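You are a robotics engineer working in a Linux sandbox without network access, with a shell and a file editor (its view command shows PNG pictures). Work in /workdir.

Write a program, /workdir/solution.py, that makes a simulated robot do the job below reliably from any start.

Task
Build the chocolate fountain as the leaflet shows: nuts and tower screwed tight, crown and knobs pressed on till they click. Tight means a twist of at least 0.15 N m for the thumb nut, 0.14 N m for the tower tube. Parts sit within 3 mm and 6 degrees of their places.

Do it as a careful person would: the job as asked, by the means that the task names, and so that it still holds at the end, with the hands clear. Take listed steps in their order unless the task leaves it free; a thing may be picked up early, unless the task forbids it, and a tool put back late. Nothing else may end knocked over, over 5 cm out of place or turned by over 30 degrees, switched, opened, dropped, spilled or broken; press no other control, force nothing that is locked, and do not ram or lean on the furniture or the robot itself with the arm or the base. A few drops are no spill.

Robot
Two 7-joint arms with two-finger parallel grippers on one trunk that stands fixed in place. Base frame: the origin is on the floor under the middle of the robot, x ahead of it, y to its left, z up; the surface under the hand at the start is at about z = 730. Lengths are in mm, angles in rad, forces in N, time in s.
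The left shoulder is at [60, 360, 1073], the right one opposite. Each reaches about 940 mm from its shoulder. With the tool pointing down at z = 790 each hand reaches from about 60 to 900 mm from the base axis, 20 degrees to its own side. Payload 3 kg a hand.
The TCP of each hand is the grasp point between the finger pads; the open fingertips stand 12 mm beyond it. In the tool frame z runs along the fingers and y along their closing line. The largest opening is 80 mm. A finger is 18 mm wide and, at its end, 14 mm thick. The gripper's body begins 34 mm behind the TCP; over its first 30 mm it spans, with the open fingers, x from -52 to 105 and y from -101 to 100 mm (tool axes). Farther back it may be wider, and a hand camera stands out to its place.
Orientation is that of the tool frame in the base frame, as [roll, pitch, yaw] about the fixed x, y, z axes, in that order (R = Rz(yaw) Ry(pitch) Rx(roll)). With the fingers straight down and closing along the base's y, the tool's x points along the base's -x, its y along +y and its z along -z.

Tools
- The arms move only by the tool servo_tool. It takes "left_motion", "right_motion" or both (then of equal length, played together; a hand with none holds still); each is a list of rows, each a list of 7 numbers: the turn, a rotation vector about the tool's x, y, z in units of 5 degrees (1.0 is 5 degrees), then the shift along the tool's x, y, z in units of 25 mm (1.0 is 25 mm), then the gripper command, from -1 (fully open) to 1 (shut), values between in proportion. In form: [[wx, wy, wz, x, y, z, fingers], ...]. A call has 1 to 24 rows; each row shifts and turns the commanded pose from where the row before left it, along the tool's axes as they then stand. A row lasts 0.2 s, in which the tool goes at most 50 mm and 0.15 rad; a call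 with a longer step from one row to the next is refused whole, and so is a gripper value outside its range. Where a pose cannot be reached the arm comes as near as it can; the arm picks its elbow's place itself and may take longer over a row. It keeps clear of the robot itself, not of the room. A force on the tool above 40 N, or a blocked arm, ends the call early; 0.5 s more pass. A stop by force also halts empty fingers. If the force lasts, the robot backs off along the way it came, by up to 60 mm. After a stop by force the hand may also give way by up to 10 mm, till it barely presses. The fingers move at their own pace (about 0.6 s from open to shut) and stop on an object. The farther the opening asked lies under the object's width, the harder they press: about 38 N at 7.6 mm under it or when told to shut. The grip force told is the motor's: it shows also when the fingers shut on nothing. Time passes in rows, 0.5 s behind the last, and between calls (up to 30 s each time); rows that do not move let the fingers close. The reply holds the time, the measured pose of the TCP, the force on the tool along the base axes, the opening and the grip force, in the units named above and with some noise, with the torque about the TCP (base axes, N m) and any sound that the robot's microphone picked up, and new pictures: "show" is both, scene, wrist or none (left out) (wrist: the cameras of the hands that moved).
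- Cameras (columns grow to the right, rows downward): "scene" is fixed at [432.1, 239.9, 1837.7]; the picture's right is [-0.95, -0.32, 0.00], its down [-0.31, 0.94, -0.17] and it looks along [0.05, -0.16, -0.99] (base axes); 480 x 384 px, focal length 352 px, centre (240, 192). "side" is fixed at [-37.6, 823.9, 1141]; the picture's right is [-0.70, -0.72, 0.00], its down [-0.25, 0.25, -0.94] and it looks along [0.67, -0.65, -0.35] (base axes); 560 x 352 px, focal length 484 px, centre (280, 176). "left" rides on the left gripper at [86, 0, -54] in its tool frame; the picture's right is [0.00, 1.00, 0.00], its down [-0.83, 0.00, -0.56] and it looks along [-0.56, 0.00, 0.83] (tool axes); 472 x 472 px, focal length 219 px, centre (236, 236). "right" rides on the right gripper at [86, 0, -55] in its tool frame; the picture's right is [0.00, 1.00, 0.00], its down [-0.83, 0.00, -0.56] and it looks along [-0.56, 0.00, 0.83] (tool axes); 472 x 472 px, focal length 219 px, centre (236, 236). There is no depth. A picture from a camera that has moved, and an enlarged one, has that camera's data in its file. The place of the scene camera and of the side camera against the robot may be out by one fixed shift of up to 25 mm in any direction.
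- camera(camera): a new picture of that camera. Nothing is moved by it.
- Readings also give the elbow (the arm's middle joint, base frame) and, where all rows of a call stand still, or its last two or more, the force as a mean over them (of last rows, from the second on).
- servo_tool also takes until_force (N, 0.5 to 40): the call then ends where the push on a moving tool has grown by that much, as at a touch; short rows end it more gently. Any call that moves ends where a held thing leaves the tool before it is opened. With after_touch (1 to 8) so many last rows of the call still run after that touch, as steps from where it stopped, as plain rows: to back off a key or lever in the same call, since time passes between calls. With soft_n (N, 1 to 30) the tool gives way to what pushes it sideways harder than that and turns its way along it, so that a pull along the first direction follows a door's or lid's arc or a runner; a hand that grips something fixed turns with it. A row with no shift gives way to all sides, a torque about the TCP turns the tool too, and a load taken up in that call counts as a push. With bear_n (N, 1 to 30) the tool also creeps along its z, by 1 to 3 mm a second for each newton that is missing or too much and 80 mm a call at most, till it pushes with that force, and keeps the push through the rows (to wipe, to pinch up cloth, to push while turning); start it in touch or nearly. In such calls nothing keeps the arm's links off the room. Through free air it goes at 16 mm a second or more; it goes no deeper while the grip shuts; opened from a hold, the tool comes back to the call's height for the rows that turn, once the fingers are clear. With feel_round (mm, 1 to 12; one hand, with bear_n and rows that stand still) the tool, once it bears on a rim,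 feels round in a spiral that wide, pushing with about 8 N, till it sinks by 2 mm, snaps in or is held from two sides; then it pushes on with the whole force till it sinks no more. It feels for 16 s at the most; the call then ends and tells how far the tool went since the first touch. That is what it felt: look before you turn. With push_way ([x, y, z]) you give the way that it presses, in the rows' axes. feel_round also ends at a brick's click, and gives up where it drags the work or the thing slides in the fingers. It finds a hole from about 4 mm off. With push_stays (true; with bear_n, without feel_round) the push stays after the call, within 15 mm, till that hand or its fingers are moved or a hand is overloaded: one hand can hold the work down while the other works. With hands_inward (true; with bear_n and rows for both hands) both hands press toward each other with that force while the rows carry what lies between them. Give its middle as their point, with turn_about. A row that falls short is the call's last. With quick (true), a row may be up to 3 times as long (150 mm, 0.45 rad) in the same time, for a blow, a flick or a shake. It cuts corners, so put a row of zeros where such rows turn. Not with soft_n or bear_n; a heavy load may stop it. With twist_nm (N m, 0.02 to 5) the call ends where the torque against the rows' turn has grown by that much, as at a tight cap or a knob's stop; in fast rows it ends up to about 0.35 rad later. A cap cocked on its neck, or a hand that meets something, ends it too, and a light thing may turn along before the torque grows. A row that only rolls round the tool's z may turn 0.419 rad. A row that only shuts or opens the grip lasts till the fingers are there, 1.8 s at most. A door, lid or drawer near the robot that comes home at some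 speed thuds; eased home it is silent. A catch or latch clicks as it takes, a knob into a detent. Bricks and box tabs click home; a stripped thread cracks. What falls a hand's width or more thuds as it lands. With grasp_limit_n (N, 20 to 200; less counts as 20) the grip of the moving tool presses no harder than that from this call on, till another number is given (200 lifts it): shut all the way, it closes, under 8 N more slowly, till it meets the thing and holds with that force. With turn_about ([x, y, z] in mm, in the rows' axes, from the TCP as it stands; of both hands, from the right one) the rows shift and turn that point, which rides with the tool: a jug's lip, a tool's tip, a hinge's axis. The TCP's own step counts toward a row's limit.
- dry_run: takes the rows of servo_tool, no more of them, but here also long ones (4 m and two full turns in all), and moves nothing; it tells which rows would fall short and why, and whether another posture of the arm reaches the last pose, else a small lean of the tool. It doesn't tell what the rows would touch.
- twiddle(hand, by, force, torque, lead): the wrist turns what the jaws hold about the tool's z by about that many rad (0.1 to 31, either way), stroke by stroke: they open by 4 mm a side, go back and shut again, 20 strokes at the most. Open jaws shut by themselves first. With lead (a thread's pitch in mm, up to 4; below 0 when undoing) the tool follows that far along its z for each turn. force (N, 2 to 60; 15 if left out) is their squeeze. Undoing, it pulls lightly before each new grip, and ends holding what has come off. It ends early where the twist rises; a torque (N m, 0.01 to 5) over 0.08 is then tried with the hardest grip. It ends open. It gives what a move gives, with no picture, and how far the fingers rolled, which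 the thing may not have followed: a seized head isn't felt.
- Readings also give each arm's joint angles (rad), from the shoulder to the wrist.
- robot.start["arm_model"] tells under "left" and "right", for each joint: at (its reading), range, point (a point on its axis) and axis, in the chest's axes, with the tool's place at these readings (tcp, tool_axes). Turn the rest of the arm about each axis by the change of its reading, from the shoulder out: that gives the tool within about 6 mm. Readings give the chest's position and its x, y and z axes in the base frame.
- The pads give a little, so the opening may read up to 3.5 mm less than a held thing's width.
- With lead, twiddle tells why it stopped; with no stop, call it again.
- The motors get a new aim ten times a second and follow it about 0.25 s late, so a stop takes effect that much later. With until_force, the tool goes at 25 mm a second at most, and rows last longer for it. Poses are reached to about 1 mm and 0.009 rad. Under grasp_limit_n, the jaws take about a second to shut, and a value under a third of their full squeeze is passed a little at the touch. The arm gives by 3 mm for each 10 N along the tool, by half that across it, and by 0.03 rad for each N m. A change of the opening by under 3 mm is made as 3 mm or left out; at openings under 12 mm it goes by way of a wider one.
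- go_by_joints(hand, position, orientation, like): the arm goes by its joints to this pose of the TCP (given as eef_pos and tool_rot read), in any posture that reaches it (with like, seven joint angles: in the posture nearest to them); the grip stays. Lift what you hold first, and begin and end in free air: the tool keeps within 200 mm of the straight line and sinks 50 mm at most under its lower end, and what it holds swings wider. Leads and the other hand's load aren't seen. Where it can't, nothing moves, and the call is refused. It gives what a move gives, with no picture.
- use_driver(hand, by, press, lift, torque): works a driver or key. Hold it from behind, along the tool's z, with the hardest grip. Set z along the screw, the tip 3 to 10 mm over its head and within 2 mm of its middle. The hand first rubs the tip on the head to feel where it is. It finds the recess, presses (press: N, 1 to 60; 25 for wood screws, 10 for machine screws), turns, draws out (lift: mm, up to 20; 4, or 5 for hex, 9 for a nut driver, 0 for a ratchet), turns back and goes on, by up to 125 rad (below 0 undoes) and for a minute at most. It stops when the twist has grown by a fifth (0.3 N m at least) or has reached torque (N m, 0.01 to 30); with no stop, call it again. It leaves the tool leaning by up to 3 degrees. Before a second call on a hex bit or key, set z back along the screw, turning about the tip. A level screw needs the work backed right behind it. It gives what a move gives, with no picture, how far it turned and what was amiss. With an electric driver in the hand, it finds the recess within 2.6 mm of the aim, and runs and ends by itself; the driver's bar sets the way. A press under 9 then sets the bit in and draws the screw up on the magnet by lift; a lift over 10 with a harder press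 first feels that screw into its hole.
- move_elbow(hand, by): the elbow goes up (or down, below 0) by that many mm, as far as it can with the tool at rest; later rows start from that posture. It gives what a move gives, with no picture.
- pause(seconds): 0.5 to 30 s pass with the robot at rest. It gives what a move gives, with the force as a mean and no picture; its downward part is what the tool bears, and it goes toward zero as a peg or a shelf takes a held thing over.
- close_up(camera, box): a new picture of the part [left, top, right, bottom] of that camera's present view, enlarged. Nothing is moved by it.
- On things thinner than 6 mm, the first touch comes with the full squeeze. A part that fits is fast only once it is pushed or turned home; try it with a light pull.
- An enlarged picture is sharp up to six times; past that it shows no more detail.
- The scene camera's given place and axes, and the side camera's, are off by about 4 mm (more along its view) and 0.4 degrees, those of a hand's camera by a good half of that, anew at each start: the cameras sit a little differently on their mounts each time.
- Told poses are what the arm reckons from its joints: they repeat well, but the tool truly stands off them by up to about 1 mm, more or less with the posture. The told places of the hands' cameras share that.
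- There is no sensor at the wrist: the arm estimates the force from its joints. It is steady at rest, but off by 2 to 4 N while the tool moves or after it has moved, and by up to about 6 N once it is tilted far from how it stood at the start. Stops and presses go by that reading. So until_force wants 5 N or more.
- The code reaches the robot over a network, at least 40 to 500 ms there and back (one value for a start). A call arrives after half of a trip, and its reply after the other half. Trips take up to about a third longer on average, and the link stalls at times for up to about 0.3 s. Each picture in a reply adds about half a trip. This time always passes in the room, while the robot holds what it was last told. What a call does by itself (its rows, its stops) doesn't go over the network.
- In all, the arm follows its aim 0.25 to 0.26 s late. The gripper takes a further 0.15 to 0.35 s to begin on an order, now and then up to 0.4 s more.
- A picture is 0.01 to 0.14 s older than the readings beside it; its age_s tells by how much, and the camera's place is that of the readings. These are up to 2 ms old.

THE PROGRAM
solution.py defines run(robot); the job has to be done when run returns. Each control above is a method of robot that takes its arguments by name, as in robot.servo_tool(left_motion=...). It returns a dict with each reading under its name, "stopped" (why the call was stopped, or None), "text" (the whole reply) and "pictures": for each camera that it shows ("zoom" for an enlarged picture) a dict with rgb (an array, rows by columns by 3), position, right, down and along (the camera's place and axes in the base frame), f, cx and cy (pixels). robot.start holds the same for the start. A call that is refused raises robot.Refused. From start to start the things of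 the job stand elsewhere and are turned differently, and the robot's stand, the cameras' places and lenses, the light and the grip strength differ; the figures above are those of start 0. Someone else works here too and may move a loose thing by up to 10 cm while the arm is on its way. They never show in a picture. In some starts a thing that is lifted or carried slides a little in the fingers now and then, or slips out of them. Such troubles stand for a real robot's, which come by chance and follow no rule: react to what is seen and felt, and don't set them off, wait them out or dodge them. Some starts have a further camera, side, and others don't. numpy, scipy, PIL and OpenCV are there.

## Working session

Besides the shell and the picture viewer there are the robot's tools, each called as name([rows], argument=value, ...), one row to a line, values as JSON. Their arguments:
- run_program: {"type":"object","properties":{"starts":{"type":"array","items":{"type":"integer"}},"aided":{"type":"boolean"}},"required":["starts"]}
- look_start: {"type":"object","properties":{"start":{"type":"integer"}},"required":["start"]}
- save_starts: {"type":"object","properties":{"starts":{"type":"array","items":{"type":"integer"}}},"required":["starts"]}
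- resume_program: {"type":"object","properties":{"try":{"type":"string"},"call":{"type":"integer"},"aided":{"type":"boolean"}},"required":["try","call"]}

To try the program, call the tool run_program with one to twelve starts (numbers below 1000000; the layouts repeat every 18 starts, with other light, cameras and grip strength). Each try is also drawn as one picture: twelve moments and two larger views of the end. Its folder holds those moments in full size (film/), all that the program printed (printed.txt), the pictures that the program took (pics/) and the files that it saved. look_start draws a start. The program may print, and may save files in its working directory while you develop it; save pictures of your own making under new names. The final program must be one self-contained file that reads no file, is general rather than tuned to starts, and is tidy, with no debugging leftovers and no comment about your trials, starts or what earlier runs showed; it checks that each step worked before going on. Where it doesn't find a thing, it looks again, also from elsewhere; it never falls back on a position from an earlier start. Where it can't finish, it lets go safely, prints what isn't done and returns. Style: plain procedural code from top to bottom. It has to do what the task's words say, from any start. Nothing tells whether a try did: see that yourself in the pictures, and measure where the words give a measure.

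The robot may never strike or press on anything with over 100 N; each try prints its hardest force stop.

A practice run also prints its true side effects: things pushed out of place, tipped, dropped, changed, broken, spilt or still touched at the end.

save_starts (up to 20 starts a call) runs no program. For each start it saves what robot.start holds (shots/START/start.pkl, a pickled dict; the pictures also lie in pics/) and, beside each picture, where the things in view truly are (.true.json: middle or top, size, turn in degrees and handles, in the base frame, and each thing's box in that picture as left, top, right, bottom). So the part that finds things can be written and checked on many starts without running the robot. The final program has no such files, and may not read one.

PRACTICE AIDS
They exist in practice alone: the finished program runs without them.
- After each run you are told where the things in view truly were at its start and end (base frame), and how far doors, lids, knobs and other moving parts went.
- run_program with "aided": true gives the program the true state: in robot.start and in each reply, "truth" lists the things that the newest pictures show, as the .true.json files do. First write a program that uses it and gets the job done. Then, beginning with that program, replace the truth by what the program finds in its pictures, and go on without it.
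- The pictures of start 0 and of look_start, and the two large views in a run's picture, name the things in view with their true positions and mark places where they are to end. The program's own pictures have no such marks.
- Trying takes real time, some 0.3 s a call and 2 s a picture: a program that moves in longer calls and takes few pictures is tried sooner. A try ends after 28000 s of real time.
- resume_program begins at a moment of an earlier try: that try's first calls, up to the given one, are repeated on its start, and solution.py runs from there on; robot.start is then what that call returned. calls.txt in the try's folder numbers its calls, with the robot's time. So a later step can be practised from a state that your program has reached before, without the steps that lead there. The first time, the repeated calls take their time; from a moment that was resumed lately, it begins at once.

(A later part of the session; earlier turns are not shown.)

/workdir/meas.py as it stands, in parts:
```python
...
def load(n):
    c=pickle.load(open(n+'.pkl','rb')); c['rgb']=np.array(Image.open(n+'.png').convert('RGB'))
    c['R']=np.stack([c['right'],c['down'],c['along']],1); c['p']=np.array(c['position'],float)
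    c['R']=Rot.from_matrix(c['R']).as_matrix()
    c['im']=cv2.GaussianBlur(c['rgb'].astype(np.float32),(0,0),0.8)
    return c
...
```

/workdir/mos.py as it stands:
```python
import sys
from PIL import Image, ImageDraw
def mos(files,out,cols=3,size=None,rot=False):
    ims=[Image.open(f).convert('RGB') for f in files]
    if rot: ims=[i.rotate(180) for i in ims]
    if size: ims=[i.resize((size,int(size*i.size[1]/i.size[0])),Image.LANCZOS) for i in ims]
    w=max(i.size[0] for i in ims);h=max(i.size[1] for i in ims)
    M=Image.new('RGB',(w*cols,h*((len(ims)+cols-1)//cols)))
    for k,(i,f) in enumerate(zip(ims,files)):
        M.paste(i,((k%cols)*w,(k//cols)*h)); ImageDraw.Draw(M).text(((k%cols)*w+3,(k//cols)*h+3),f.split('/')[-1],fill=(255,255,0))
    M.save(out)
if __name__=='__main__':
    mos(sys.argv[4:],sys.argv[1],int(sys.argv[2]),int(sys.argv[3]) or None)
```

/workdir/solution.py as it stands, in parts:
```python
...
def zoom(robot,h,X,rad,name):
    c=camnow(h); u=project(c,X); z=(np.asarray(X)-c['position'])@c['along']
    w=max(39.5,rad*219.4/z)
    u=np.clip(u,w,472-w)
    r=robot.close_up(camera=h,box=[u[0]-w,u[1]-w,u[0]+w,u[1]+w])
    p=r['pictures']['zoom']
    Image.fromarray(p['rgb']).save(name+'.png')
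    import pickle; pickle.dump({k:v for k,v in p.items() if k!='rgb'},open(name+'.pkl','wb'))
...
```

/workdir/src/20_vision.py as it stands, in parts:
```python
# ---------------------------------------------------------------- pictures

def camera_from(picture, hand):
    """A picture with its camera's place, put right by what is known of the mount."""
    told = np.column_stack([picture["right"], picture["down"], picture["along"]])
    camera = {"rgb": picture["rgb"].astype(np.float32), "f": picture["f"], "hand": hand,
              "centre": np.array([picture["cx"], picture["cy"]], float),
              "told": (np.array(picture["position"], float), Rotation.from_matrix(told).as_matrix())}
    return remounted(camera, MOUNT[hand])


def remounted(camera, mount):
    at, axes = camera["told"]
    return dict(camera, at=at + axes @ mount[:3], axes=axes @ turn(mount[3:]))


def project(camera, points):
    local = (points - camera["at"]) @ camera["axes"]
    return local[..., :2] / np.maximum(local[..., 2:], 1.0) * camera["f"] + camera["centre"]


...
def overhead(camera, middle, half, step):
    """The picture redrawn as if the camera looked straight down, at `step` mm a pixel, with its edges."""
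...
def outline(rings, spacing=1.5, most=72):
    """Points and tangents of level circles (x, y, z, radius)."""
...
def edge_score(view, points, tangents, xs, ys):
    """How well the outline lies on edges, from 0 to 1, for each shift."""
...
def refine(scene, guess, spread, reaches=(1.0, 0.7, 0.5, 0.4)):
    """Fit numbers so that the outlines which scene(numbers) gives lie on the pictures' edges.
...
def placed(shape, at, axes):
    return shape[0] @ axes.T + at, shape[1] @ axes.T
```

View /workdir/v/a.png

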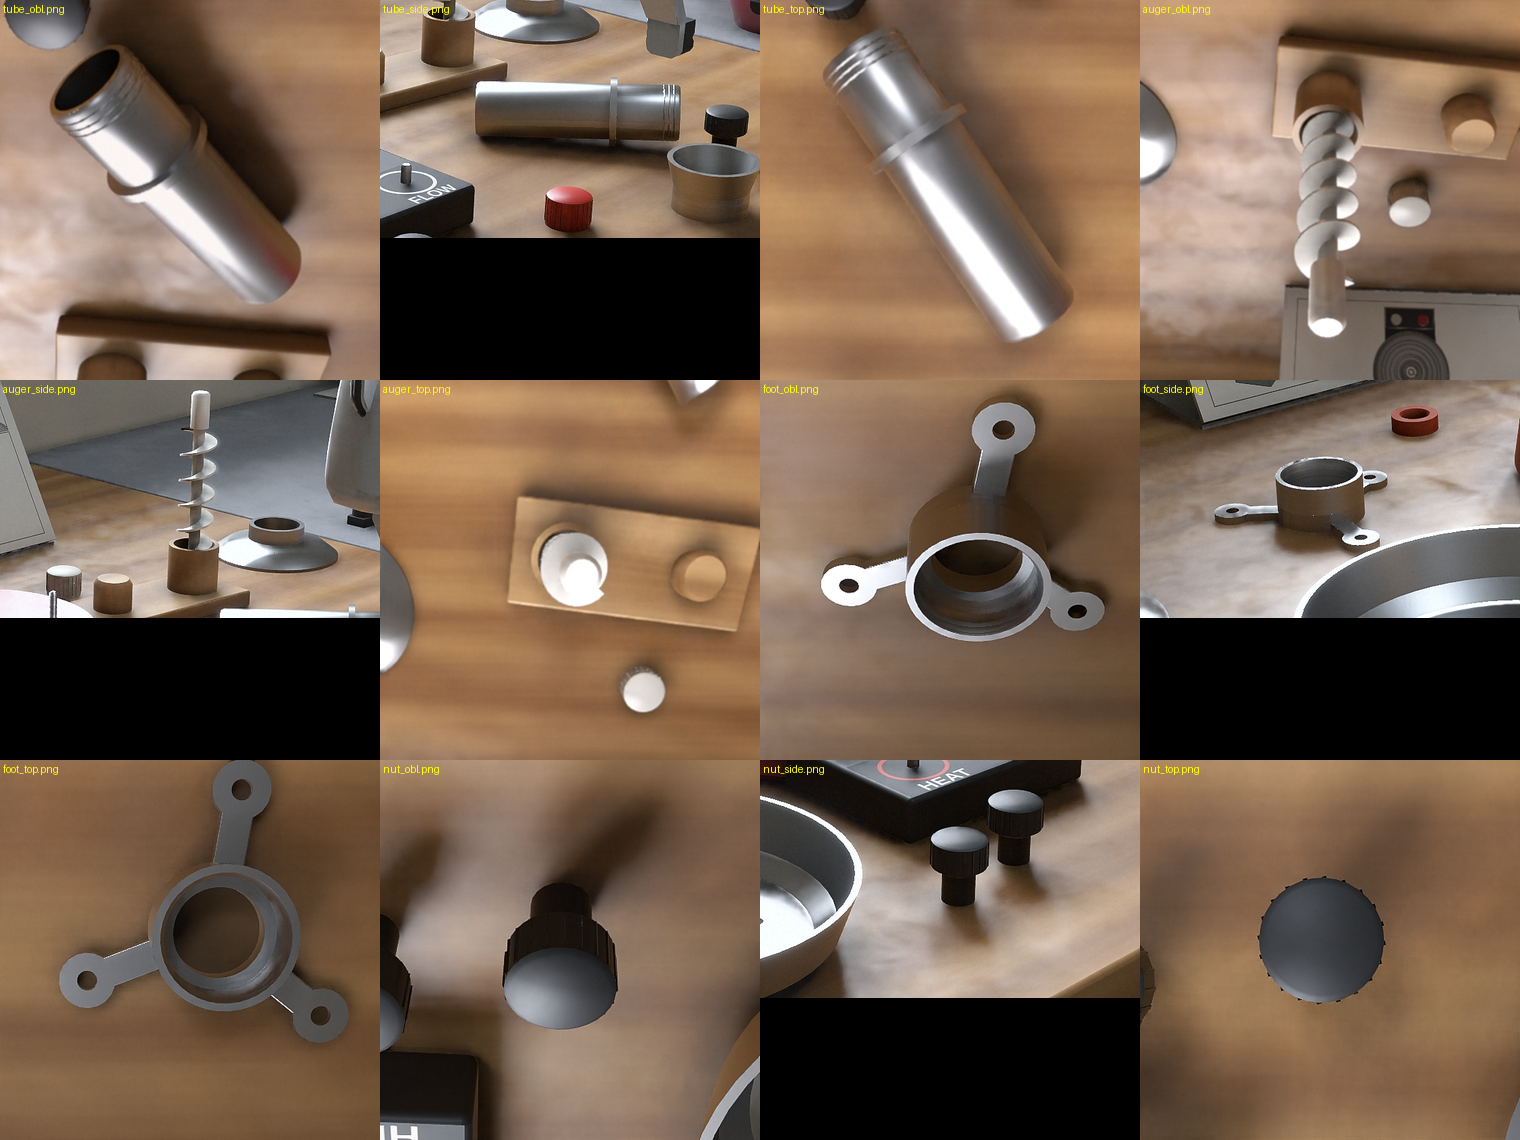

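```bash
cd /workdir; cat > src/00_head.py <<'E'
"""Build the chocolate fountain as its leaflet shows. Lengths are in mm, in the robot's base frame."""
import cv2
import numpy as np
from scipy.spatial.transform import Rotation

HANDS = ("left", "right")
UP = np.array([0.0, 0.0, 1.0])
DOWNWARD = np.diag([-1.0, 1.0, -1.0])
TABLE = 730.0
SHOULDER = {"left": np.array([60.0, 360.0, 1073.0]), "right": np.array([60.0, -360.0, 1073.0])}
WRIST_MIDDLE = {"left": -0.785, "right": 0.785}
WRIST_RANGE = 2.86

NOW = {}        # the robot and its latest readings
JAWS = {}       # the opening last asked of each hand
LENS = {}       # how each hand's camera is told to sit on the tool
MOUNT = {}      # how far it was measured to be off that
HELD = {}       # what each hand holds
THINGS = []     # what stands on the table
FOUNTAIN = {}   # where the base stands and what is on it


class Trouble(Exception):
    """A step did not go as it should."""


def turn(vector):
    return Rotation.from_rotvec(vector).as_matrix()


def spin(angle):
    return turn(UP * angle)


def turn_of(matrix):
    return Rotation.from_matrix(matrix).as_rotvec()


def heading(angle):
    return np.array([np.cos(angle), np.sin(angle), 0.0])


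def bearing(vector):
    return np.arctan2(vector[1], vector[0])


def wrapped(angle, period=2 * np.pi):
    return (angle + period / 2) % period - period / 2


def apart(a, b):
    return np.hypot(a[0] - b[0], a[1] - b[1])


def lean_of(direction):
    """The shortest turn that takes the vertical to this direction."""
    pivot = np.cross(UP, direction)
    sine = np.linalg.norm(pivot)
    return pivot * np.arctan2(sine, direction[2]) / max(sine, 1e-9)


def facing(yaw, lean=(0.0, 0.0, 0.0)):
    """Tool axes: fingers down, turned by yaw, then leaned."""
    return turn(lean) @ spin(yaw) @ DOWNWARD


E
cat > src/10_motion.py <<'E'
# ---------------------------------------------------------------- moving

def call(control, **arguments):
    reply = getattr(NOW["robot"], control)(**arguments)
    NOW.update(reply)
    return reply


def pose(hand):
    return np.array(NOW[hand + "_eef_pos"], float), Rotation.from_euler("xyz", NOW[hand + "_tool_rot"]).as_matrix()


def lean_and_yaw(hand, at, axes):
    """The inverse of facing(), with the yaw counted the way that the wrist can turn."""
    lean = lean_of(-axes[:, 2])
    middle = bearing(at - 207 * axes[:, 2] - SHOULDER[hand]) + WRIST_MIDDLE[hand]
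    return lean, middle + wrapped(bearing((turn(-lean) @ axes @ DOWNWARD)[:, 0]) - middle)


def rows_through(hand, poses, step=45.0, angle=0.14):
    at, axes = pose(hand)
    rows = []
    for to, to_axes in poses:
        swing = turn_of(axes.T @ to_axes)
        count = int(np.ceil(max(np.linalg.norm(to - at) / step, np.linalg.norm(swing) / angle, 0.5)))
        for _ in range(count):
            shift = (to - at) @ axes / count
            rows.append([*np.degrees(swing / count) / 5, *shift / 25, 1 - JAWS[hand] / 40])
            axes = axes @ turn(swing / count)
        at = to
    return rows


def still(hand, count):
    return [[0.0] * 6 + [1 - JAWS[hand] / 40] for _ in range(count)]


def play(hand, rows, **options):
    for first in range(0, len(rows), 24):
        reply = call("servo_tool", **{hand + "_motion": rows[first:first + 24]}, **options)
        if reply["stopped"]:
            break
    return reply


def glide(hand, at, axes=None, step=45.0, **options):
    return play(hand, rows_through(hand, [(at, pose(hand)[1] if axes is None else axes)], step), **options)


def settle(hand, at, axes, within=0.3):
    """Go straight to a pose near by and correct what the arm misses it by."""
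    for _ in range(4):
        now, now_axes = pose(hand)
        if np.linalg.norm(at - now) < within and np.linalg.norm(turn_of(now_axes.T @ axes)) < 0.006:
            break
        glide(hand, at, axes, step=20.0)


def set_jaws(hand, opening, **options):
    JAWS[hand] = float(np.clip(opening, 0, 80))
    return play(hand, still(hand, 1), **options)


def route(hand, start, goal, height):
    """Poses from start to goal: up to the height, across while turning, and down."""
    (lean, yaw), (to_lean, to_yaw) = lean_and_yaw(hand, *start), lean_and_yaw(hand, *goal)
    first, last = (np.append(at[:2], max(at[2], height)) for at, _ in (start, goal))
    count = int(np.ceil(max(np.linalg.norm(last - first) / 42, np.hypot(to_yaw - yaw, np.linalg.norm(to_lean - lean)) / 0.135, 1)))
    poses = [(first, start[1])] if first[2] > start[0][2] + 1 else []
    for share in np.arange(1, count + 1) / count:
        poses.append((first + share * (last - first), facing(yaw + share * (to_yaw - yaw), lean + share * (to_lean - lean))))
    return poses + ([goal] if last[2] > goal[0][2] else [])


E
cat > src/30_find.py <<'E'


def look(hand, points, margin=4.0):
    """An enlarged picture from the hand's camera that takes in these points."""
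    at, axes = pose(hand)
    lens = LENS[hand]
    eye = dict(lens, at=at + axes @ lens["at"], axes=axes @ lens["axes"])
    shifts = margin * np.array([[1, 1, 0], [1, -1, 0], [-1, 1, 0], [-1, -1, 0]])
    pixels = np.clip(project(eye, np.reshape(points, (-1, 1, 3)) + shifts).reshape(-1, 2), 0, lens["size"])
    half = np.clip(np.ptp(pixels, axis=0).max() / 2 + 3, lens["size"].max() / 12, lens["size"].min() / 2)
    middle = np.clip((pixels.min(0) + pixels.max(0)) / 2, half, lens["size"] - half)
    reply = call("close_up", camera=hand, box=[float(edge) for edge in (*middle - half, *middle + half)])
    return camera_from(reply["pictures"]["zoom"], hand)


def search(camera, shape, near, reach):
    """Where within `reach` of `near` the outline lies best on the picture's edges, and how well."""
    points = shape[0] + near
    level = points[:, 2].mean()
    flat = camera["at"] + (points - camera["at"]) * ((camera["at"][2] - level) / (camera["at"][2] - points[:, 2:]))
    half = np.ptp(flat[:, :2], axis=0) / 2 + 1.2 * reach + 3
    step = max(0.35, half.max() / 220)
    view = overhead(camera, (flat.min(0) + flat.max(0)) / 2, half, step)
    shifts = np.arange(-reach, reach + 0.01, step)
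    score = edge_score(view, points, shape[1], shifts, shifts)
    row, column = np.unravel_index(score.argmax(), score.shape)
    return near + (shifts[row], shifts[column], 0), float(score.max()), view


def best_yaw(view, shape, at, yaws):
    shifts = np.array([-0.5, 0.0, 0.5])
    scores = [edge_score(view, *placed(shape, at, spin(yaw)), shifts, shifts).max() for yaw in yaws]
    return yaws[int(np.argmax(scores))], max(scores)


def fit(camera, shape, at, axes, spread, reaches=(1.0, 0.7, 0.5, 0.4), frame=np.eye(3)):
    """The pose near this one at which the outline lies on the picture's edges, and the share of it that does.

    `spread` tells how far its place and its turn may be off, along the axes of `frame`."""
    middle = shape[0].mean(0)
    size = np.linalg.norm(shape[0] - middle, axis=1).mean()

    def pose_for(numbers):
        turned = turn(frame @ numbers[3:6]) @ axes
        return at + frame @ numbers[:3] + (axes - turned) @ middle, turned

    def scene(numbers):
        grown = middle + (shape[0] - middle) * (1 + numbers[6] / size)
        return [(camera, *placed((grown, shape[1]), *pose_for(numbers)))]

    numbers, share = refine(scene, np.zeros(7), np.maximum([*spread, 0.1], 1e-4), reaches)
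    return (*pose_for(numbers), share)


E
python3 - <<'E'
s=open('/workdir/src/20_vision.py').read()
s=s.replace('''              "centre": np.array([picture["cx"], picture["cy"]], float),
''','''              "centre": np.array([picture["cx"], picture["cy"]], float),
              "tool": (*pose(hand), NOW[hand + "_opening"]),
''').lstrip('\n')
open('/workdir/src/20_vision.py','w').write(s)
E
cat > dev_tail.py <<'E'

# ================= DEV =================
import pickle as _pk, time as _time, re as _re
np.set_printoptions(precision=2,suppress=True,linewidth=170)
_LOG=open('log.txt','w')
def log(*a):
    print(*a,file=_LOG,flush=True)
class _Dev:
    def __init__(s,r,n): s.r=r; s.n=n; s.start=r.start; s.Refused=r.Refused
    def __getattr__(s,name):
        f=getattr(s.r,name)
        def g(**k):
            s.n+=1
            try: rep=f(**k)
            except s.r.Refused as e:
                log(f'#{s.n} {name} REFUSED {e}'); raise
            h=k.get('hand') or ('left' if 'left_motion' in k else 'right')
            o={a:(len(b) if a.endswith('_motion') else b) for a,b in k.items() if a not in('hand','box')}
            if h+'_eef_pos' in rep:
                t=rep['text']
                extra=[l for l in t.split('\n') if l.strip() and not _re.match(r'(t:|left_|right_|chest|truth|left joints|right joints)',l)]
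                log(f"#{s.n} {name[:5]} {' '.join(f'{a}={b}' for a,b in o.items()).replace('_motion','')} t{rep['t']:.0f} {np.array(rep[h+'_eef_pos'])} F{np.array(rep[h+'_ft_force'])} M{np.array(rep[h+'_moment'])} o{rep[h+'_opening']} g{rep[h+'_grip_force']}",' | '.join(extra)[:400])
            elif name=='dry_run': log(f'#{s.n} dry',rep['text'][:200])
            return rep
        return g
_N=[0]
def overlay(c,P,name,col=(0,255,0)):
    im=np.ascontiguousarray(c['rgb'][...,::-1].astype(np.uint8))
    for q in project(c,P)-0.5:
        if abs(q).max()<3000: cv2.circle(im,(int(q[0]*8),int(q[1]*8)),8,col,-1,cv2.LINE_AA,3)
    _N[0]+=1
    cv2.imwrite(f'o{NOW["robot"].n:03d}_{_N[0]:03d}_{name}.jpg',im,[1,88])
_fit=fit
def fit(camera,shape,at,axes,spread,*a,**k):
    r=_fit(camera,shape,at,axes,spread,*a,**k)
    log('   fit',r[0],'moved',r[0]-at,'turn deg',np.degrees(turn_of(r[1]@axes.T)),'share',round(r[2],2))
    overlay(camera,placed(shape,r[0],r[1])[0],'fit')
    return r
_search=search
def search(camera,shape,near,reach):
    r=_search(camera,shape,near,reach); log('   search',r[0],'moved',r[0]-near,'score',round(r[1],2)); return r
_STATE=('JAWS','LENS','MOUNT','HELD','THINGS','FOUNTAIN')
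X={}
def checkpoint(name):
    n=NOW['robot'].n
    _pk.dump((n,{k:globals()[k] for k in _STATE+('X',)},{k:v for k,v in NOW.items() if k not in('robot','pictures','truth','text')}),open(f'ck_{name}.pkl','wb'))
    log(f'=== checkpoint {name} call {n}')
def dev_begin(robot):
    if _RESUME:
        n,st,now=_pk.loads(_RESUME)
        for k,v in st.items():
            g=globals()[k]
            g.extend(v) if isinstance(g,list) else g.update(v)
        NOW.update(now); NOW.update(robot.start); NOW['robot']=_Dev(robot,n)
        return True
    NOW.update(robot.start); NOW['robot']=_Dev(robot,0)
    return False
E
cat > build.py <<'E'
"""build.py [exp.py|-|final] [run_dir checkpoint]"""
import sys,glob,pickle
src=''.join(open(f).read() for f in sorted(glob.glob('/workdir/src/*.py')))
if sys.argv[1]!='final':
    ck=None
    if len(sys.argv)>2:
        ck=open(f'/workdir/runs/{sys.argv[2]}/ck_{sys.argv[3]}.pkl','rb').read()
        print('resume try',sys.argv[2],'call',pickle.loads(ck)[0])
    src+=f'\n_RESUME={ck!r}\n'+open('/workdir/dev_tail.py').read()+open(sys.argv[1]).read()
open('/workdir/solution.py','w').write(src)
compile(src,'s','exec')
E
cat > exp_common.py <<'E'
def three(z,r,R=44): return [(*(heading(a)*R)[:2],z,r) for a in (0,2*np.pi/3,-2*np.pi/3)]
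def rings(cs): return outline([(0,0,z,r) for r,z in cs])
def both(*s): return tuple(np.vstack(p) for p in zip(*s))
def go(hand,at,axes,height=0):
    r=play(hand,rows_through(hand,route(hand,pose(hand),(np.array(at,float),axes),height)))
    if r['stopped']: raise Trouble(r['stopped'])
def sight(hand,point,axes,up=70,side=68):
    return point-axes@np.array([side,0,up])
def begin():
    for h in HANDS:
        p=NOW['pictures'][h]; at,axes=pose(h)
        LENS[h]={'at':(np.array(p['position'])-at)@axes,'axes':axes.T@np.column_stack([p['right'],p['down'],p['along']]),'f':p['f'],'centre':np.array([p['cx'],p['cy']],float),'size':np.array(p['rgb'].shape[1::-1],float)}
        MOUNT[h]=np.zeros(6); JAWS[h]=80.
def calibrate(hand,shape,near):
    top=near+UP*shape[0][:,2].max()
    mid=bearing(near-SHOULDER[hand])+WRIST_MIDDLE[hand]*0.5
    cams=[];seen=[]
    for yaw,side,across,up in ((0,0,0,170),(-1.45,0,0,55),(0,70,45,55),(1.45,0,0,55)):
        axes=facing(mid+yaw)
        go(hand,top-axes@np.array([side,across,up]),axes,top[2]+55)
        c=look(hand,shape[0]+near,9)
        at,sc,_=search(c,shape,near,9)
        at,_,sh=fit(c,shape,at,np.eye(3),[2,2,3,.01,.01,0])
        cams.append(c);seen.append(at)
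    return cams,seen
def solve_mount(hand,shape,cams,seen):
    from scipy.optimize import least_squares
    px=[project(c,shape[0]+a) for c,a in zip(cams,seen)]
    sp=np.array([2.5]*3+[.005]*3+[50,50,1,.003]); g=np.array([*MOUNT[hand],*np.mean(seen,0)[:2],TABLE,0])
    mid=shape[0].mean(0)
    def model(q): return (shape[0]-mid)*(1+q[9])+mid+q[6:9]
    def res(u):
        q=g+u*sp
        return np.concatenate([((project(remounted(c,q[:6]),model(q))-p)*np.linalg.norm(a-c['at'])/c['f']/0.08/np.sqrt(len(p))).ravel() for c,p,a in zip(cams,px,seen)]+[u])
    r=least_squares(res,np.zeros(10)); q=g+r.x*sp
    log('mount',hand,q[:3],np.degrees(q[3:6]),q[6:9],q[9]*100,'cost',r.cost,'sd',np.sqrt(np.diag(np.linalg.inv(r.jac.T@r.jac)))*sp*[1,1,1,57,57,57,1,1,1,100])
    MOUNT[hand]=q[:6]
    return q
E
cat exp_common.py > e1.py; cat >> e1.py <<'E'
def run(robot):
    dev_begin(robot); begin()
    go('right',[380,-500,1050],facing(0),1050)
    for shape,near in ((rings([(21.5,14),(19.1,14)]),[581,494,730.]),(rings([(21.5,23),(19.1,23)]),[747,308,730.]),(rings([(26,30),(22.9,30)]),[447,-18,730.])):
        MOUNT['left']=np.zeros(6); near=np.array(near)
        if near[0]==747: near=np.array([717,490,730.]); shape=rings([(21.5,27),(17.9,27)])
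        cams,seen=calibrate('left',shape,near)
        solve_mount('left',shape,cams,seen)
    checkpoint('cal')
E
python3 build.py e1.py; python3 -c "
import pickle,numpy as np;m=pickle.load(open('mount1.pkl','rb'));print({k:(v[:3].round(2),np.degrees(v[3:]).round(2)) for k,v in m.items()})"
```

```text
{'left': (array([1.22, 2.28, 2.9 ]), array([-0.06,  0.17, -0.17])), 'right': (array([0.49, 2.37, 0.78]), array([-0.05, -0.02, -0.2 ]))}
```

run_program(starts=[0])

```text
start 0: the program ran to its end; ended at 46 s after 25 calls; force stops 0; side effects: none; picture: runs/009_start0/film.png
truly, at the start (base frame, mm): fountain base middle [639.0, 150.0, 767.0], turned -93.0 degrees; fountain basin middle [546.0, 359.0, 746.0], turned -90.0 degrees; shaft seal middle [808.0, 211.0, 734.0], turned -132.0 degrees; tower foot middle [747.0, 308.0, 741.0], turned -159.0 degrees; auger middle [700.0, -89.0, 814.0], turned -97.0 degrees; large tier middle [717.0, 490.0, 743.0], turned -103.0 degrees; spacer sleeve middle [448.0, 507.0, 737.0], turned 115.0 degrees; medium tier middle [731.0, -229.0, 742.0], turned 170.0 degrees; spacer sleeve middle [581.0, 494.0, 737.0], turned 118.0 degrees; small tier middle [483.0, -222.0, 741.0], turned 45.0 degrees; thumb nut middle [491.0, 191.0, 745.0], turned 139.0 degrees; thumb nut middle [482.0, 239.0, 745.0], turned 177.0 degrees; thumb nut middle [485.0, -94.0, 745.0], turned 112.0 degrees; tower tube middle [563.0, -50.0, 750.0], turned 117.0 degrees; crown middle [447.0, -18.0, 745.0], turned -8.0 degrees; heat knob middle [490.0, 59.0, 739.0], turned 150.0 degrees
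truly, at the end (base frame, mm): fountain base middle [639.0, 150.0, 767.0], turned -93.0 degrees; fountain basin middle [546.0, 359.0, 746.0], turned -90.0 degrees; shaft seal middle [808.0, 211.0, 734.0], turned -132.0 degrees; tower foot middle [747.0, 308.0, 741.0], turned -159.0 degrees; auger middle [700.0, -89.0, 814.0], turned -97.0 degrees; large tier middle [717.0, 490.0, 743.0], turned -103.0 degrees; spacer sleeve middle [448.0, 507.0, 737.0], turned 115.0 degrees; medium tier middle [731.0, -229.0, 742.0], turned 170.0 degrees; spacer sleeve middle [581.0, 494.0, 737.0], turned 118.0 degrees; small tier middle [483.0, -222.0, 741.0], turned 45.0 degrees; thumb nut middle [491.0, 191.0, 745.0], turned 139.0 degrees; thumb nut middle [482.0, 239.0, 745.0], turned 177.0 degrees; thumb nut middle [485.0, -94.0, 745.0], turned 112.0 degrees; tower tube middle [563.0, -50.0, 750.0], turned 117.0 degrees; crown middle [447.0, -18.0, 745.0], turned -8.0 degrees; heat knob middle [490.0, 59.0, 739.0], turned 150.0 degrees
```

```bash
cd /workdir; cut -c1-220 runs/009_start0/log.txt | grep -v servo; cat runs/009_start0/calls.txt | head -5; cd runs/009_start0; python3 ../../mos.py ../../v/a.png 6 250 o*.jpg
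```

```text
   search [580.05 491.3  730.  ] moved [-0.95 -2.7   0.  ] score 0.65
   fit [578.54 491.72 733.6 ] moved [-1.51  0.42  3.6 ] turn deg [ 0.01 -0.11  0.  ] share 0.98
   search [580.05 493.75 730.  ] moved [-0.95 -0.25  0.  ] score 0.46
   fit [580.29 495.98 732.21] moved [0.24 2.23 2.21] turn deg [0.13 0.19 0.  ] share 0.51
   search [579.   493.75 730.  ] moved [-2.   -0.25  0.  ] score 0.59
   fit [578.63 493.38 731.22] moved [-0.37 -0.37  1.22] turn deg [0.13 0.08 0.  ] share 0.44
   search [584.25 491.65 730.  ] moved [ 3.25 -2.35  0.  ] score 0.51
   fit [583.41 490.69 731.7 ] moved [-0.84 -0.96  1.7 ] turn deg [ 0.26 -0.22 -0.  ] share 0.58
mount left [1.1  1.81 4.82] [ 0.2   0.3  -0.08] [582.13 493.45 730.54] -1.1502480857303794 cost 27.652838288811658 sd [0.12 0.54 0.77 0.04 0.04 0.06 0.05 0.06 0.93 0.16]
   search [714.3  488.35 730.  ] moved [-2.7  -1.65  0.  ] score 0.67
   fit [713.47 488.55 732.8 ] moved [-0.83  0.2   2.8 ] turn deg [-0.04 -0.07 -0.  ] share 0.98
   search [716.05 491.5  730.  ] moved [-0.95  1.5   0.  ] score 0.41
   fit [715.81 493.46 733.27] moved [-0.24  1.96  3.27] turn deg [-0.07  0.01 -0.  ] share 0.96
   search [714.65 489.75 730.  ] moved [-2.35 -0.25  0.  ] score 0.42
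   fit [713.3  489.07 733.46] moved [-1.35 -0.68  3.46] turn deg [0.06 0.01 0.  ] share 0.84
   search [719.2 487.3 730. ] moved [ 2.2 -2.7  0. ] score 0.38
   fit [718.05 485.64 733.25] moved [-1.15 -1.66  3.25] turn deg [0. 0. 0.] share 0.89
mount left [1.55 1.37 5.21] [-0.01  0.11 -0.08] [717.45 489.72 730.36] -0.36225698512252436 cost 5.247062975653647 sd [0.11 0.54 0.76 0.04 0.04 0.06 0.05 0.06 0.92 0.16]
   search [445.35 -16.5  730.  ] moved [-1.65  1.5   0.  ] score 0.6
   fit [444.61 -15.25 733.06] moved [-0.74  1.25  3.06] turn deg [-0.08 -0.01  0.  ] share 0.99
   search [447.8  -16.85 730.  ] moved [0.8  1.15 0.  ] score 0.37
   fit [448.55 -15.68 731.79] moved [0.75 1.17 1.79] turn deg [0.35 0.28 0.  ] share 0.45
   search [446.4  -14.05 730.  ] moved [-0.6   3.95  0.  ] score 0.43
   fit [444.55 -15.06 733.19] moved [-1.85 -1.01  3.19] turn deg [-0.02 -0.06 -0.  ] share 0.97
   search [447.1 -19.3 730. ] moved [ 0.1 -1.3  0. ] score 0.39
   fit [445.7  -20.27 731.78] moved [-1.4  -0.97  1.78] turn deg [-0.36 -0.1   0.  ] share 0.48
mount left [1.9  1.1  4.92] [-0.11 -0.14  0.08] [447.37 -18.14 730.62] -0.9651347397929864 cost 24.092734478277173 sd [0.11 0.54 0.77 0.04 0.04 0.05 0.05 0.05 0.93 0.14]
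=== checkpoint cal call 25
1 3.3 s servo_tool
2 5.6 s servo_tool
3 5.9 s close_up
4 9.1 s servo_tool
5 9.3 s close_up
```

View /workdir/v/a.png

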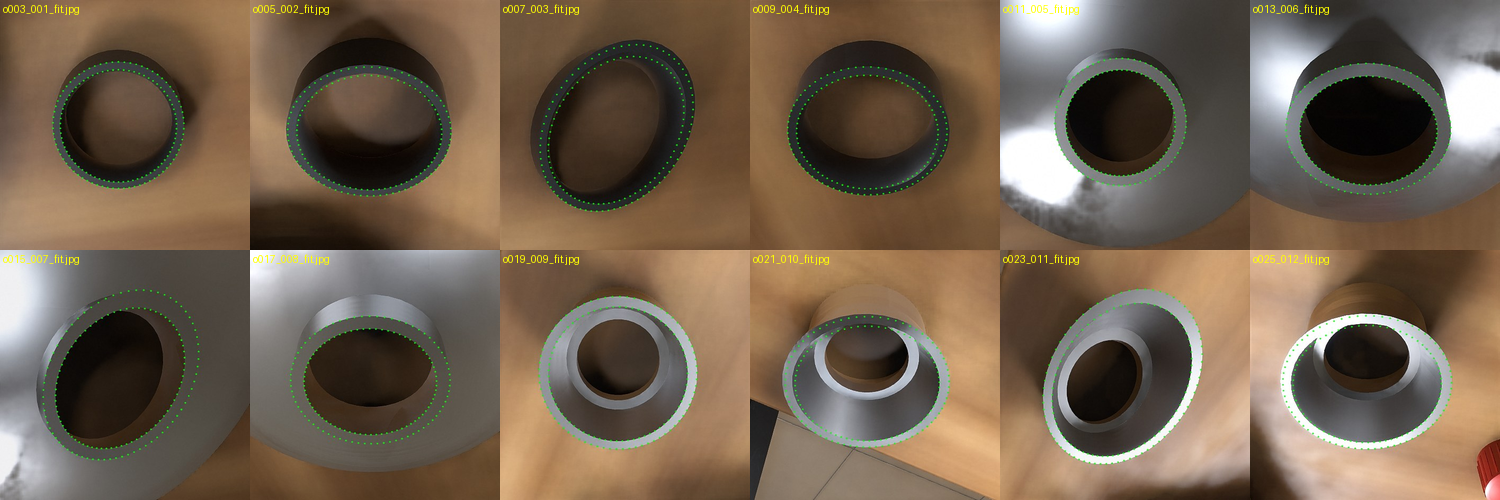

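```bash
cd /workdir; python3 - <<'E'
s=open('src/30_find.py').read()
a=s.index('def search('); b=s.index('def best_yaw')
s=s[:a]+'''def search(camera, shape, near, reach, rises=(0.0,)):
    """The likeliest places of the outline within `reach` of `near`, and the overhead view they were found in."""
    points = shape[0] + near
    level = points[:, 2].mean()
    flat = camera["at"] + (points - camera["at"]) * ((camera["at"][2] - level) / (camera["at"][2] - points[:, 2:]))
    half = np.ptp(flat[:, :2], axis=0) / 2 + 1.2 * reach + 6
    step = max(0.45, half.max() / 200, reach / 70)
    view = overhead(camera, (flat.min(0) + flat.max(0)) / 2, half, step)
    shifts = np.arange(-reach, reach + 0.01, step)
    ray = points.mean(0) - camera["at"]
    found = []
    for rise in rises:
        middle = ray * rise / ray[2]
        score = edge_score(view, points + middle, shape[1], shifts, shifts)
        for row, column in np.argwhere(score == cv2.dilate(score, np.ones((5, 5)))):
            found.append((score[row, column], near + middle + (shifts[row], shifts[column], 0)))
    found.sort(key=lambda entry: -entry[0])
    return [at for score, at in found[:3] if score >= 0.7 * found[0][0]], view


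'''+s[b:]
s+='''def locate(camera, shape, near, reach, spread=(1.5, 1.5, 0.3, 0, 0, 0), rises=(0.0,)):
    """Search, then fit: the place, the axes and the share of the outline that was seen."""
    places, _ = search(camera, shape, near, reach, rises)
    return max((fit(camera, shape, at, np.eye(3), spread) for at in places), key=lambda result: result[2])


def solve_mount(hand, views, height):
    """Set the camera's mount so that all views of one point, of known height, agree. Returns the worst misfit."""
    spread = np.array([3.0] * 3 + [0.005] * 3 + [50, 50, 0.7])
    guess = np.array([0.0] * 6 + [*views[-1][1][:2], height])

    def misses(change):
        numbers, result = guess + change * spread, [change]
        for camera, point in views:
            seen = (point - camera["at"]) @ camera["axes"]
            moved = remounted(camera, numbers[:6])
            due = (numbers[6:] - moved["at"]) @ moved["axes"]
            result += [np.cross(due, seen) / np.linalg.norm(seen) / 0.12, [np.linalg.norm(due) - np.linalg.norm(seen)]]
        return np.concatenate(result)

    answer = least_squares(misses, np.zeros(9))
    MOUNT[hand] = answer.x[:6] * spread[:6]
    return abs(answer.fun).max()


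'''
open('src/30_find.py','w').write(s)
s=open('src/00_head.py').read()
s=s.replace("from scipy.spatial","from scipy.optimize import least_squares\nfrom scipy.spatial")
open('src/00_head.py','w').write(s)
s=open('dev_tail.py').read()
a=s.index('_fit=fit'); b=s.index('_STATE=')
s=s[:a]+'''def shown(camera,shape,r,near,name='fit'):
    log('   ',name,r[0],'moved',r[0]-near,'tilt',np.degrees(lean_of(r[1][:,2])[:2]),'yaw',round(np.degrees(bearing(r[1][:,0])),1),'share',round(r[2],2))
    overlay(camera,placed(shape,r[0],r[1])[0],name)
    return r
_locate=locate
def locate(camera,shape,near,*a,**k):
    return shown(camera,shape,_locate(camera,shape,near,*a,**k),near,'loc')
_solve_mount=solve_mount
def solve_mount(hand,*a):
    r=_solve_mount(hand,*a); log('    mount',hand,MOUNT[hand][:3],np.degrees(MOUNT[hand][3:]),'misfit',round(r,2)); return r
'''+s[b:]
open('dev_tail.py','w').write(s)
s=open('exp_common.py').read()
s=s[:s.index('def calibrate')]+'''def calibrate(hand,shape,near):
    middle=shape[0].mean(0); top=near+middle
    mid=bearing(near-SHOULDER[hand])+WRIST_MIDDLE[hand]*0.5
    views=[]
    for yaw,side,across,up in ((0,0,0,170),(-1.45,0,0,55),(0,70,45,55),(1.45,0,0,55)):
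        axes=facing(mid+yaw)
        go(hand,top-axes@np.array([side,across,up]),axes,top[2]+55)
        c=look(hand,shape[0]+near,9)
        at,ax,sh=locate(c,shape,near,9,(2,2,3,.005,.005,0),(-5,-2.5,0,2.5,5) if not views else (-2,0,2))
        views.append((c,at+ax@middle)); solve_mount(hand,views,TABLE+middle[2])
BASIN=[(88,32),(85,32),(77.5,10),(68,3),(8.1,3)]
BTOP=both(rings([(70,50),(6,62),(1.5,75)]))
STUDS=outline(three(69.5,1.9)+three(50,2.55))
def panel():
    out=[]
    for y in (-32,32):
        for r in (16.4,14.25):
            P,T=outline([(0,0,24,r)]); P=P*[1,1.11,1]+[-114,y,0]; T=T*[1,1.11,1]; out.append((P,T))
        out.append(outline([(-114,y,35,2)]))
    return both(*out)
'''
open('exp_common.py','w').write(s)
E
cat exp_common.py > e1.py; cat >> e1.py <<'E'
def run(robot):
    dev_begin(robot); begin()
    calibrate('right',rings([(21.5,23),(17.9,23)]),np.array([483,-222,730.]))
    go('right',[380,-500,1050],facing(0),1050)
    h='left'
    calibrate(h,rings([(21.5,27),(17.9,27)]),np.array([717,490,730.]))
    checkpoint('cal')
    # base
    near=np.array([670,148.,730]); yaw=np.radians(-3)
    ax=facing(bearing(near-SHOULDER[h]))
    go(h,sight(h,near+[-20,0,50],ax,130,60),ax,920)
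    sh=both(BTOP,panel()); sh=placed(sh,0,spin(yaw))
    c=look(h,sh[0]+near,10)
    at,A,s=locate(c,sh,near,8,(2,2,1,0,0,.03)); X['base']=(at,yaw+bearing(A[:,0]))
    sh=both(rings([(6,62),(1.5,75)]),outline(three(69.5,1.7)))
    c=look(h,placed(sh,at,spin(X['base'][1]))[0],6)
    shown(c,sh,fit(c,sh,at,spin(X['base'][1]),(1,1,.3,0,0,.02)),at,'studs')
    # basin
    near=np.array([546,359,730.])
    go(h,sight(h,near,ax,170,40),ax,920)
    c=look(h,rings(BASIN)[0]+near,10)
    at,A,s=locate(c,rings(BASIN),near,10)
    _,view=search(c,rings(BASIN),at,1)
    holes=outline(three(3,3.45))
    y,sc=best_yaw(view,holes,at,np.radians(np.arange(0,120,1.))); log('yaw',np.degrees(y),sc)
    sh=both(rings([(8.1,3),(68,3)]),holes)
    at,A,s=shown(c,sh,fit(c,sh,at,spin(y),(1,1,.3,0,0,.02)),at,'holes')
    X['basin']=(at,bearing(A[:,0]))
    checkpoint('seen')
    # grasp at the side facing the robot
    out=heading(np.radians(175))
    pivot=np.cross(UP,out)
    ax=facing(bearing(out)-np.pi/2-np.pi,pivot*np.radians(19)); log(ax)
    tcp=at+out*84.1+UP*25
    JAWS[h]=22
    go(h,tcp-ax[:,2]*40,ax,860)
    settle(h,tcp-ax[:,2]*25,ax)
    glide(h,tcp,ax,step=10,until_force=10)
    set_jaws(h,0)
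    p,R=pose(h)
    X['held']=((at-p)@R,R.T@A)
    glide(h,p+UP*15,step=10)
    sh=both(rings(BASIN),holes)
    for k in range(2):
        p,R=pose(h); a,B=p+R@X['held'][0],R@X['held'][1]
        c=look(h,placed(sh,a,B)[0],3)
        shown(c,sh,fit(c,sh,a,B,(2,2,3,.05,.05,.05),(4,3,2,1,.7,.5)),a,'inhand')
        if k==0: glide(h,p+UP*90,step=25)
    log(call('pause',seconds=1)['text'])
    checkpoint('lifted')
E
python3 build.py e1.py
```

```text
(no output)
```

run_program(starts=[0])

```text
start 0: the program ran to its end; ended at 58 s after 34 calls; force stops 0; side effects: fountain basin is still touched; picture: runs/010_start0/film.png
truly, at the start (base frame, mm): fountain base middle [639.0, 150.0, 767.0], turned -93.0 degrees; fountain basin middle [546.0, 359.0, 746.0], turned -90.0 degrees; shaft seal middle [808.0, 211.0, 734.0], turned -132.0 degrees; tower foot middle [747.0, 308.0, 741.0], turned -159.0 degrees; auger middle [700.0, -89.0, 814.0], turned -97.0 degrees; large tier middle [717.0, 490.0, 743.0], turned -103.0 degrees; spacer sleeve middle [448.0, 507.0, 737.0], turned 115.0 degrees; medium tier middle [731.0, -229.0, 742.0], turned 170.0 degrees; spacer sleeve middle [581.0, 494.0, 737.0], turned 118.0 degrees; small tier middle [483.0, -222.0, 741.0], turned 45.0 degrees; thumb nut middle [491.0, 191.0, 745.0], turned 139.0 degrees; thumb nut middle [482.0, 239.0, 745.0], turned 177.0 degrees; thumb nut middle [485.0, -94.0, 745.0], turned 112.0 degrees; tower tube middle [563.0, -50.0, 750.0], turned 117.0 degrees; crown middle [447.0, -18.0, 745.0], turned -8.0 degrees; heat knob middle [490.0, 59.0, 739.0], turned 150.0 degrees
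truly, at the end (base frame, mm): fountain base middle [639.0, 150.0, 767.0], turned -93.0 degrees; fountain basin middle [545.0, 355.0, 853.0], turned -93.0 degrees; shaft seal middle [808.0, 211.0, 734.0], turned -132.0 degrees; tower foot middle [747.0, 308.0, 741.0], turned -159.0 degrees; auger middle [700.0, -89.0, 814.0], turned -97.0 degrees; large tier middle [717.0, 490.0, 743.0], turned -103.0 degrees; spacer sleeve middle [448.0, 507.0, 737.0], turned 115.0 degrees; medium tier middle [731.0, -229.0, 742.0], turned 170.0 degrees; spacer sleeve middle [581.0, 494.0, 737.0], turned 118.0 degrees; small tier middle [483.0, -222.0, 741.0], turned 45.0 degrees; thumb nut middle [491.0, 191.0, 745.0], turned 139.0 degrees; thumb nut middle [482.0, 239.0, 745.0], turned 177.0 degrees; thumb nut middle [485.0, -94.0, 745.0], turned 112.0 degrees; tower tube middle [563.0, -50.0, 750.0], turned 117.0 degrees; crown middle [447.0, -18.0, 745.0], turned -8.0 degrees; heat knob middle [490.0, 59.0, 739.0], turned 150.0 degrees
```

```bash
cd /workdir; cat > sh.sh <<'E'
#!/bin/bash
# sh.sh run cols size pattern
cd /workdir/runs/$1; python3 ../../mos.py ../../v/a.png $2 $3 ${@:4}
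E
chmod +x sh.sh; cut -c1-200 runs/010_start0/log.txt | awk '/checkpoint cal/{f=1} f|| /mount|loc/' | grep -v '^left_\|^right_\|^chest'; ./sh.sh 010_start0 3 472 'o01[89]*.jpg' 'o0[23]*.jpg'
```

```text
    loc [ 480.51 -224.09  731.01] moved [-2.49 -2.09  1.01] tilt [-0.01  0.03] yaw -0.0 share 0.92
    mount right [ 0.   -0.48  0.71] [ 0.01  0.   -0.  ] misfit 0.24
    loc [ 479.93 -220.74  731.11] moved [-3.07  1.26  1.11] tilt [-0.04 -0.03] yaw 0.0 share 0.75
    mount right [0.14 1.05 2.46] [-0.04  0.02  0.01] misfit 0.82
    loc [ 482.1  -222.25  730.32] moved [-0.9  -0.25  0.32] tilt [-0.    0.02] yaw -0.0 share 0.92
    mount right [0.07 0.77 2.47] [-0.12  0.08 -0.01] misfit 0.82
    loc [ 482.7  -222.41  729.78] moved [-0.3  -0.41 -0.22] tilt [-0.01  0.04] yaw -0.0 share 0.88
    mount right [0.32 1.28 2.89] [-0.04  0.04 -0.38] misfit 1.33
    loc [713.33 488.74 733.27] moved [-3.67 -1.26  3.27] tilt [-0.01 -0.01] yaw 0.0 share 0.97
    mount left [ 0.01 -1.57  2.31] [0.04 0.   0.  ] misfit 0.77
    loc [715.99 493.83 730.76] moved [-1.01  3.83  0.76] tilt [ 0. -0.] yaw -0.0 share 0.98
    mount left [1.46 1.15 4.56] [-0.04  0.07  0.03] misfit 1.52
    loc [717.   489.72 730.31] moved [ 0.   -0.28  0.31] tilt [0.01 0.02] yaw 0.0 share 0.78
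    mount left [1.48 1.39 4.7 ] [0.04 0.04 0.05] misfit 1.57
    loc [717.67 489.87 729.85] moved [ 0.67 -0.13 -0.15] tilt [-0.01  0.02] yaw -0.0 share 0.73
    mount left [1.8  1.35 4.99] [ 0.   -0.02  0.02] misfit 1.66
=== checkpoint cal call 17
#18 servo left=16 t38 [705.1 128.2 908.6] F[-0.5  0.1  0.5] M[-0.04  0.07 -0.07] o79.9 g0.1 
    loc [671.11 148.43 729.93] moved [ 1.11  0.43 -0.07] tilt [-0.  0.] yaw -0.1 share 0.95
    studs [671.35 148.45 729.87] moved [ 0.24  0.02 -0.06] tilt [ 0. -0.] yaw -3.1 share 0.72
#21 servo left=8 t41 [584.6 346.  899.9] F[-1.1  0.3 -0.9] M[-0.03  0.11 -0.1 ] o79.9 g0.1 
    loc [546.55 358.91 730.  ] moved [ 0.55 -0.09 -0.  ] tilt [-0. -0.] yaw 0.0 share 0.99
yaw 0.0 0.90995675
    holes [546.58 358.9  729.99] moved [ 0.03 -0.01 -0.01] tilt [-0. -0.] yaw 0.1 share 0.98
=== checkpoint seen call 22
[[ 0.09  0.94  0.32]
 [ 1.   -0.08 -0.03]
 [-0.    0.33 -0.95]]
#23 servo left=13 t46 [449.8 366.3 792.1] F[-1.2 -0.1  0.2] M[ 0.01  0.14 -0.18] o22.4 g0.1 
#24 servo left=1 t47 [455.2 367.4 778.9] F[-0.4  1.4  0.7] M[-0.14  0.17 -0.1 ] o22.4 g0.1 
#25 servo left=1 t48 [454.3 367.  778.2] F[-2.   0.7  1.3] M[ 0.13  0.15 -0.19] o22.4 g0.2 
#26 servo left=1 t49 [454.4 367.5 778.6] F[-1.   1.4  0.3] M[-0.06  0.09 -0.05] o22.4 g0.0 
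#27 servo left=1 t50 [454.6 365.7 779.1] F[-0.9  1.2 -0.7] M[-0.14  0.04  0.04] o22.4 g0.0 
#28 servo left=3 until_force=10 t51 [463.8 366.6 754.4] F[-0.7  0.6  0.6] M[-0.03  0.14 -0.2 ] o22.4 g0.1 
#29 servo left=1 t53 [463.5 366.6 754.1] F[-1.1  0.6 -0.8] M[-0.1   0.18 -0.2 ] o3.0 g38.0 
#30 servo left=2 t54 [462.8 366.9 769.2] F[-1.4  0.8 -2.8] M[ 0.04  0.27 -0.3 ] o3.0 g38.1 
    inhand [545.97 356.63 746.31] moved [ 0.14 -2.61  1.4 ] tilt [-0.69 -1.41] yaw -1.9 share 0.33
#32 servo left=4 t56 [462.6 366.6 859. ] F[-0.2  2.3 -2.1] M[-0.13  0.37 -0.12] o3.0 g38.3 
    inhand [545.66 357.31 837.15] moved [-0.08 -1.72  2.1 ] tilt [ 0.04 -1.64] yaw -0.9 share 0.38
#34 pause seconds=1 t58 [ 379.2 -497.7 1051.2] F[ 1.6 -0.7  0.1] M[ 0.02  0.24 -0.19] o79.9 g0.0 
t: 57.9
=== checkpoint lifted call 34
```

View /workdir/v/a.png

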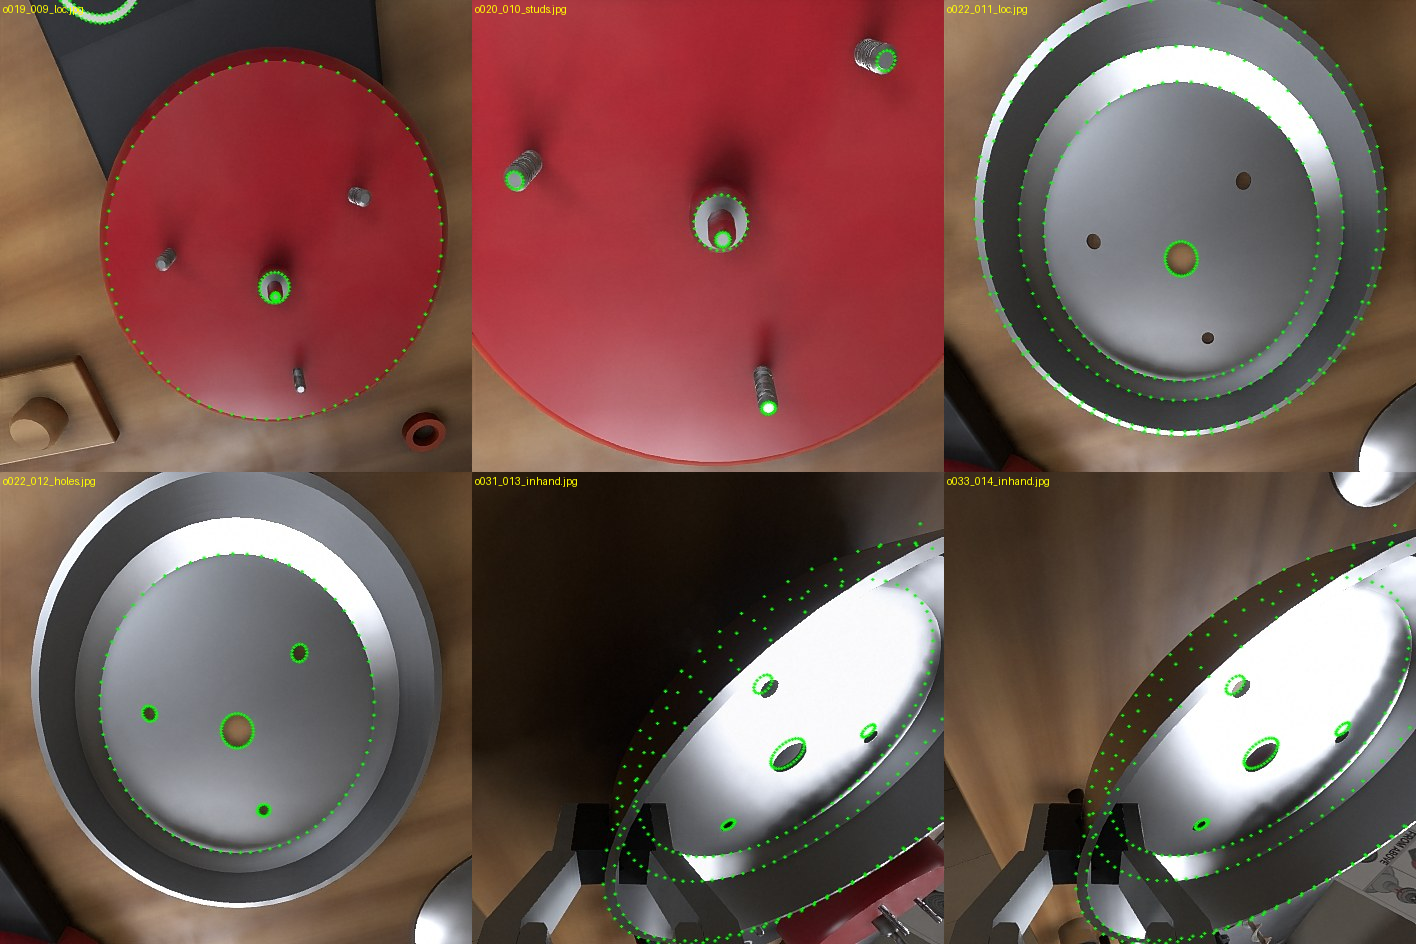

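```bash
cd /workdir; cat exp_common.py > e2.py; cat >> e2.py <<'E'
def run(robot):
    dev_begin(robot)
    h='left'
    def step(d,R,n=1):
        r=play(h,[[0,0,0,*(np.array(d)@R/25/n),-1]]*n)
    for P,yaw in (([600,150,900.],-0.4),([450,420,900.],1.2)):
        P=np.array(P); R=facing(yaw)
        go(h,P,R,900); cmd=P.copy(); q0=np.array(NOW[h+'_joint angles'])
        def rep(tag):
            global _q
            p,Q=pose(h); q=np.array(NOW[h+'_joint angles'])
            print(tag,(p-cmd).round(1),(turn_of(Q@R.T)*1000).round(0),((q-X.get('q',q))*1000).round(0),file=_L); X['q']=q
        rep('arrive')
        for d in [(0,0,-10)]*2+[(0,0,-3)]*4+[(0.3,0,0)]*5+[(0,0.3,0)]*5+[(0,0,-3)]*3+[(-0.6,-0.6,0)]*2+[(0,0,10),(0,0,-10),(0,0,10),(0,0,-10)]:
            step(d,R); cmd=cmd+d; rep(str(d))
        call('pause',seconds=3); rep('pause')
_L=open('servo.txt','w',buffering=1)
E
python3 build.py e2.py 010_start0 cal
```

```text
resume try 010_start0 call 17
```

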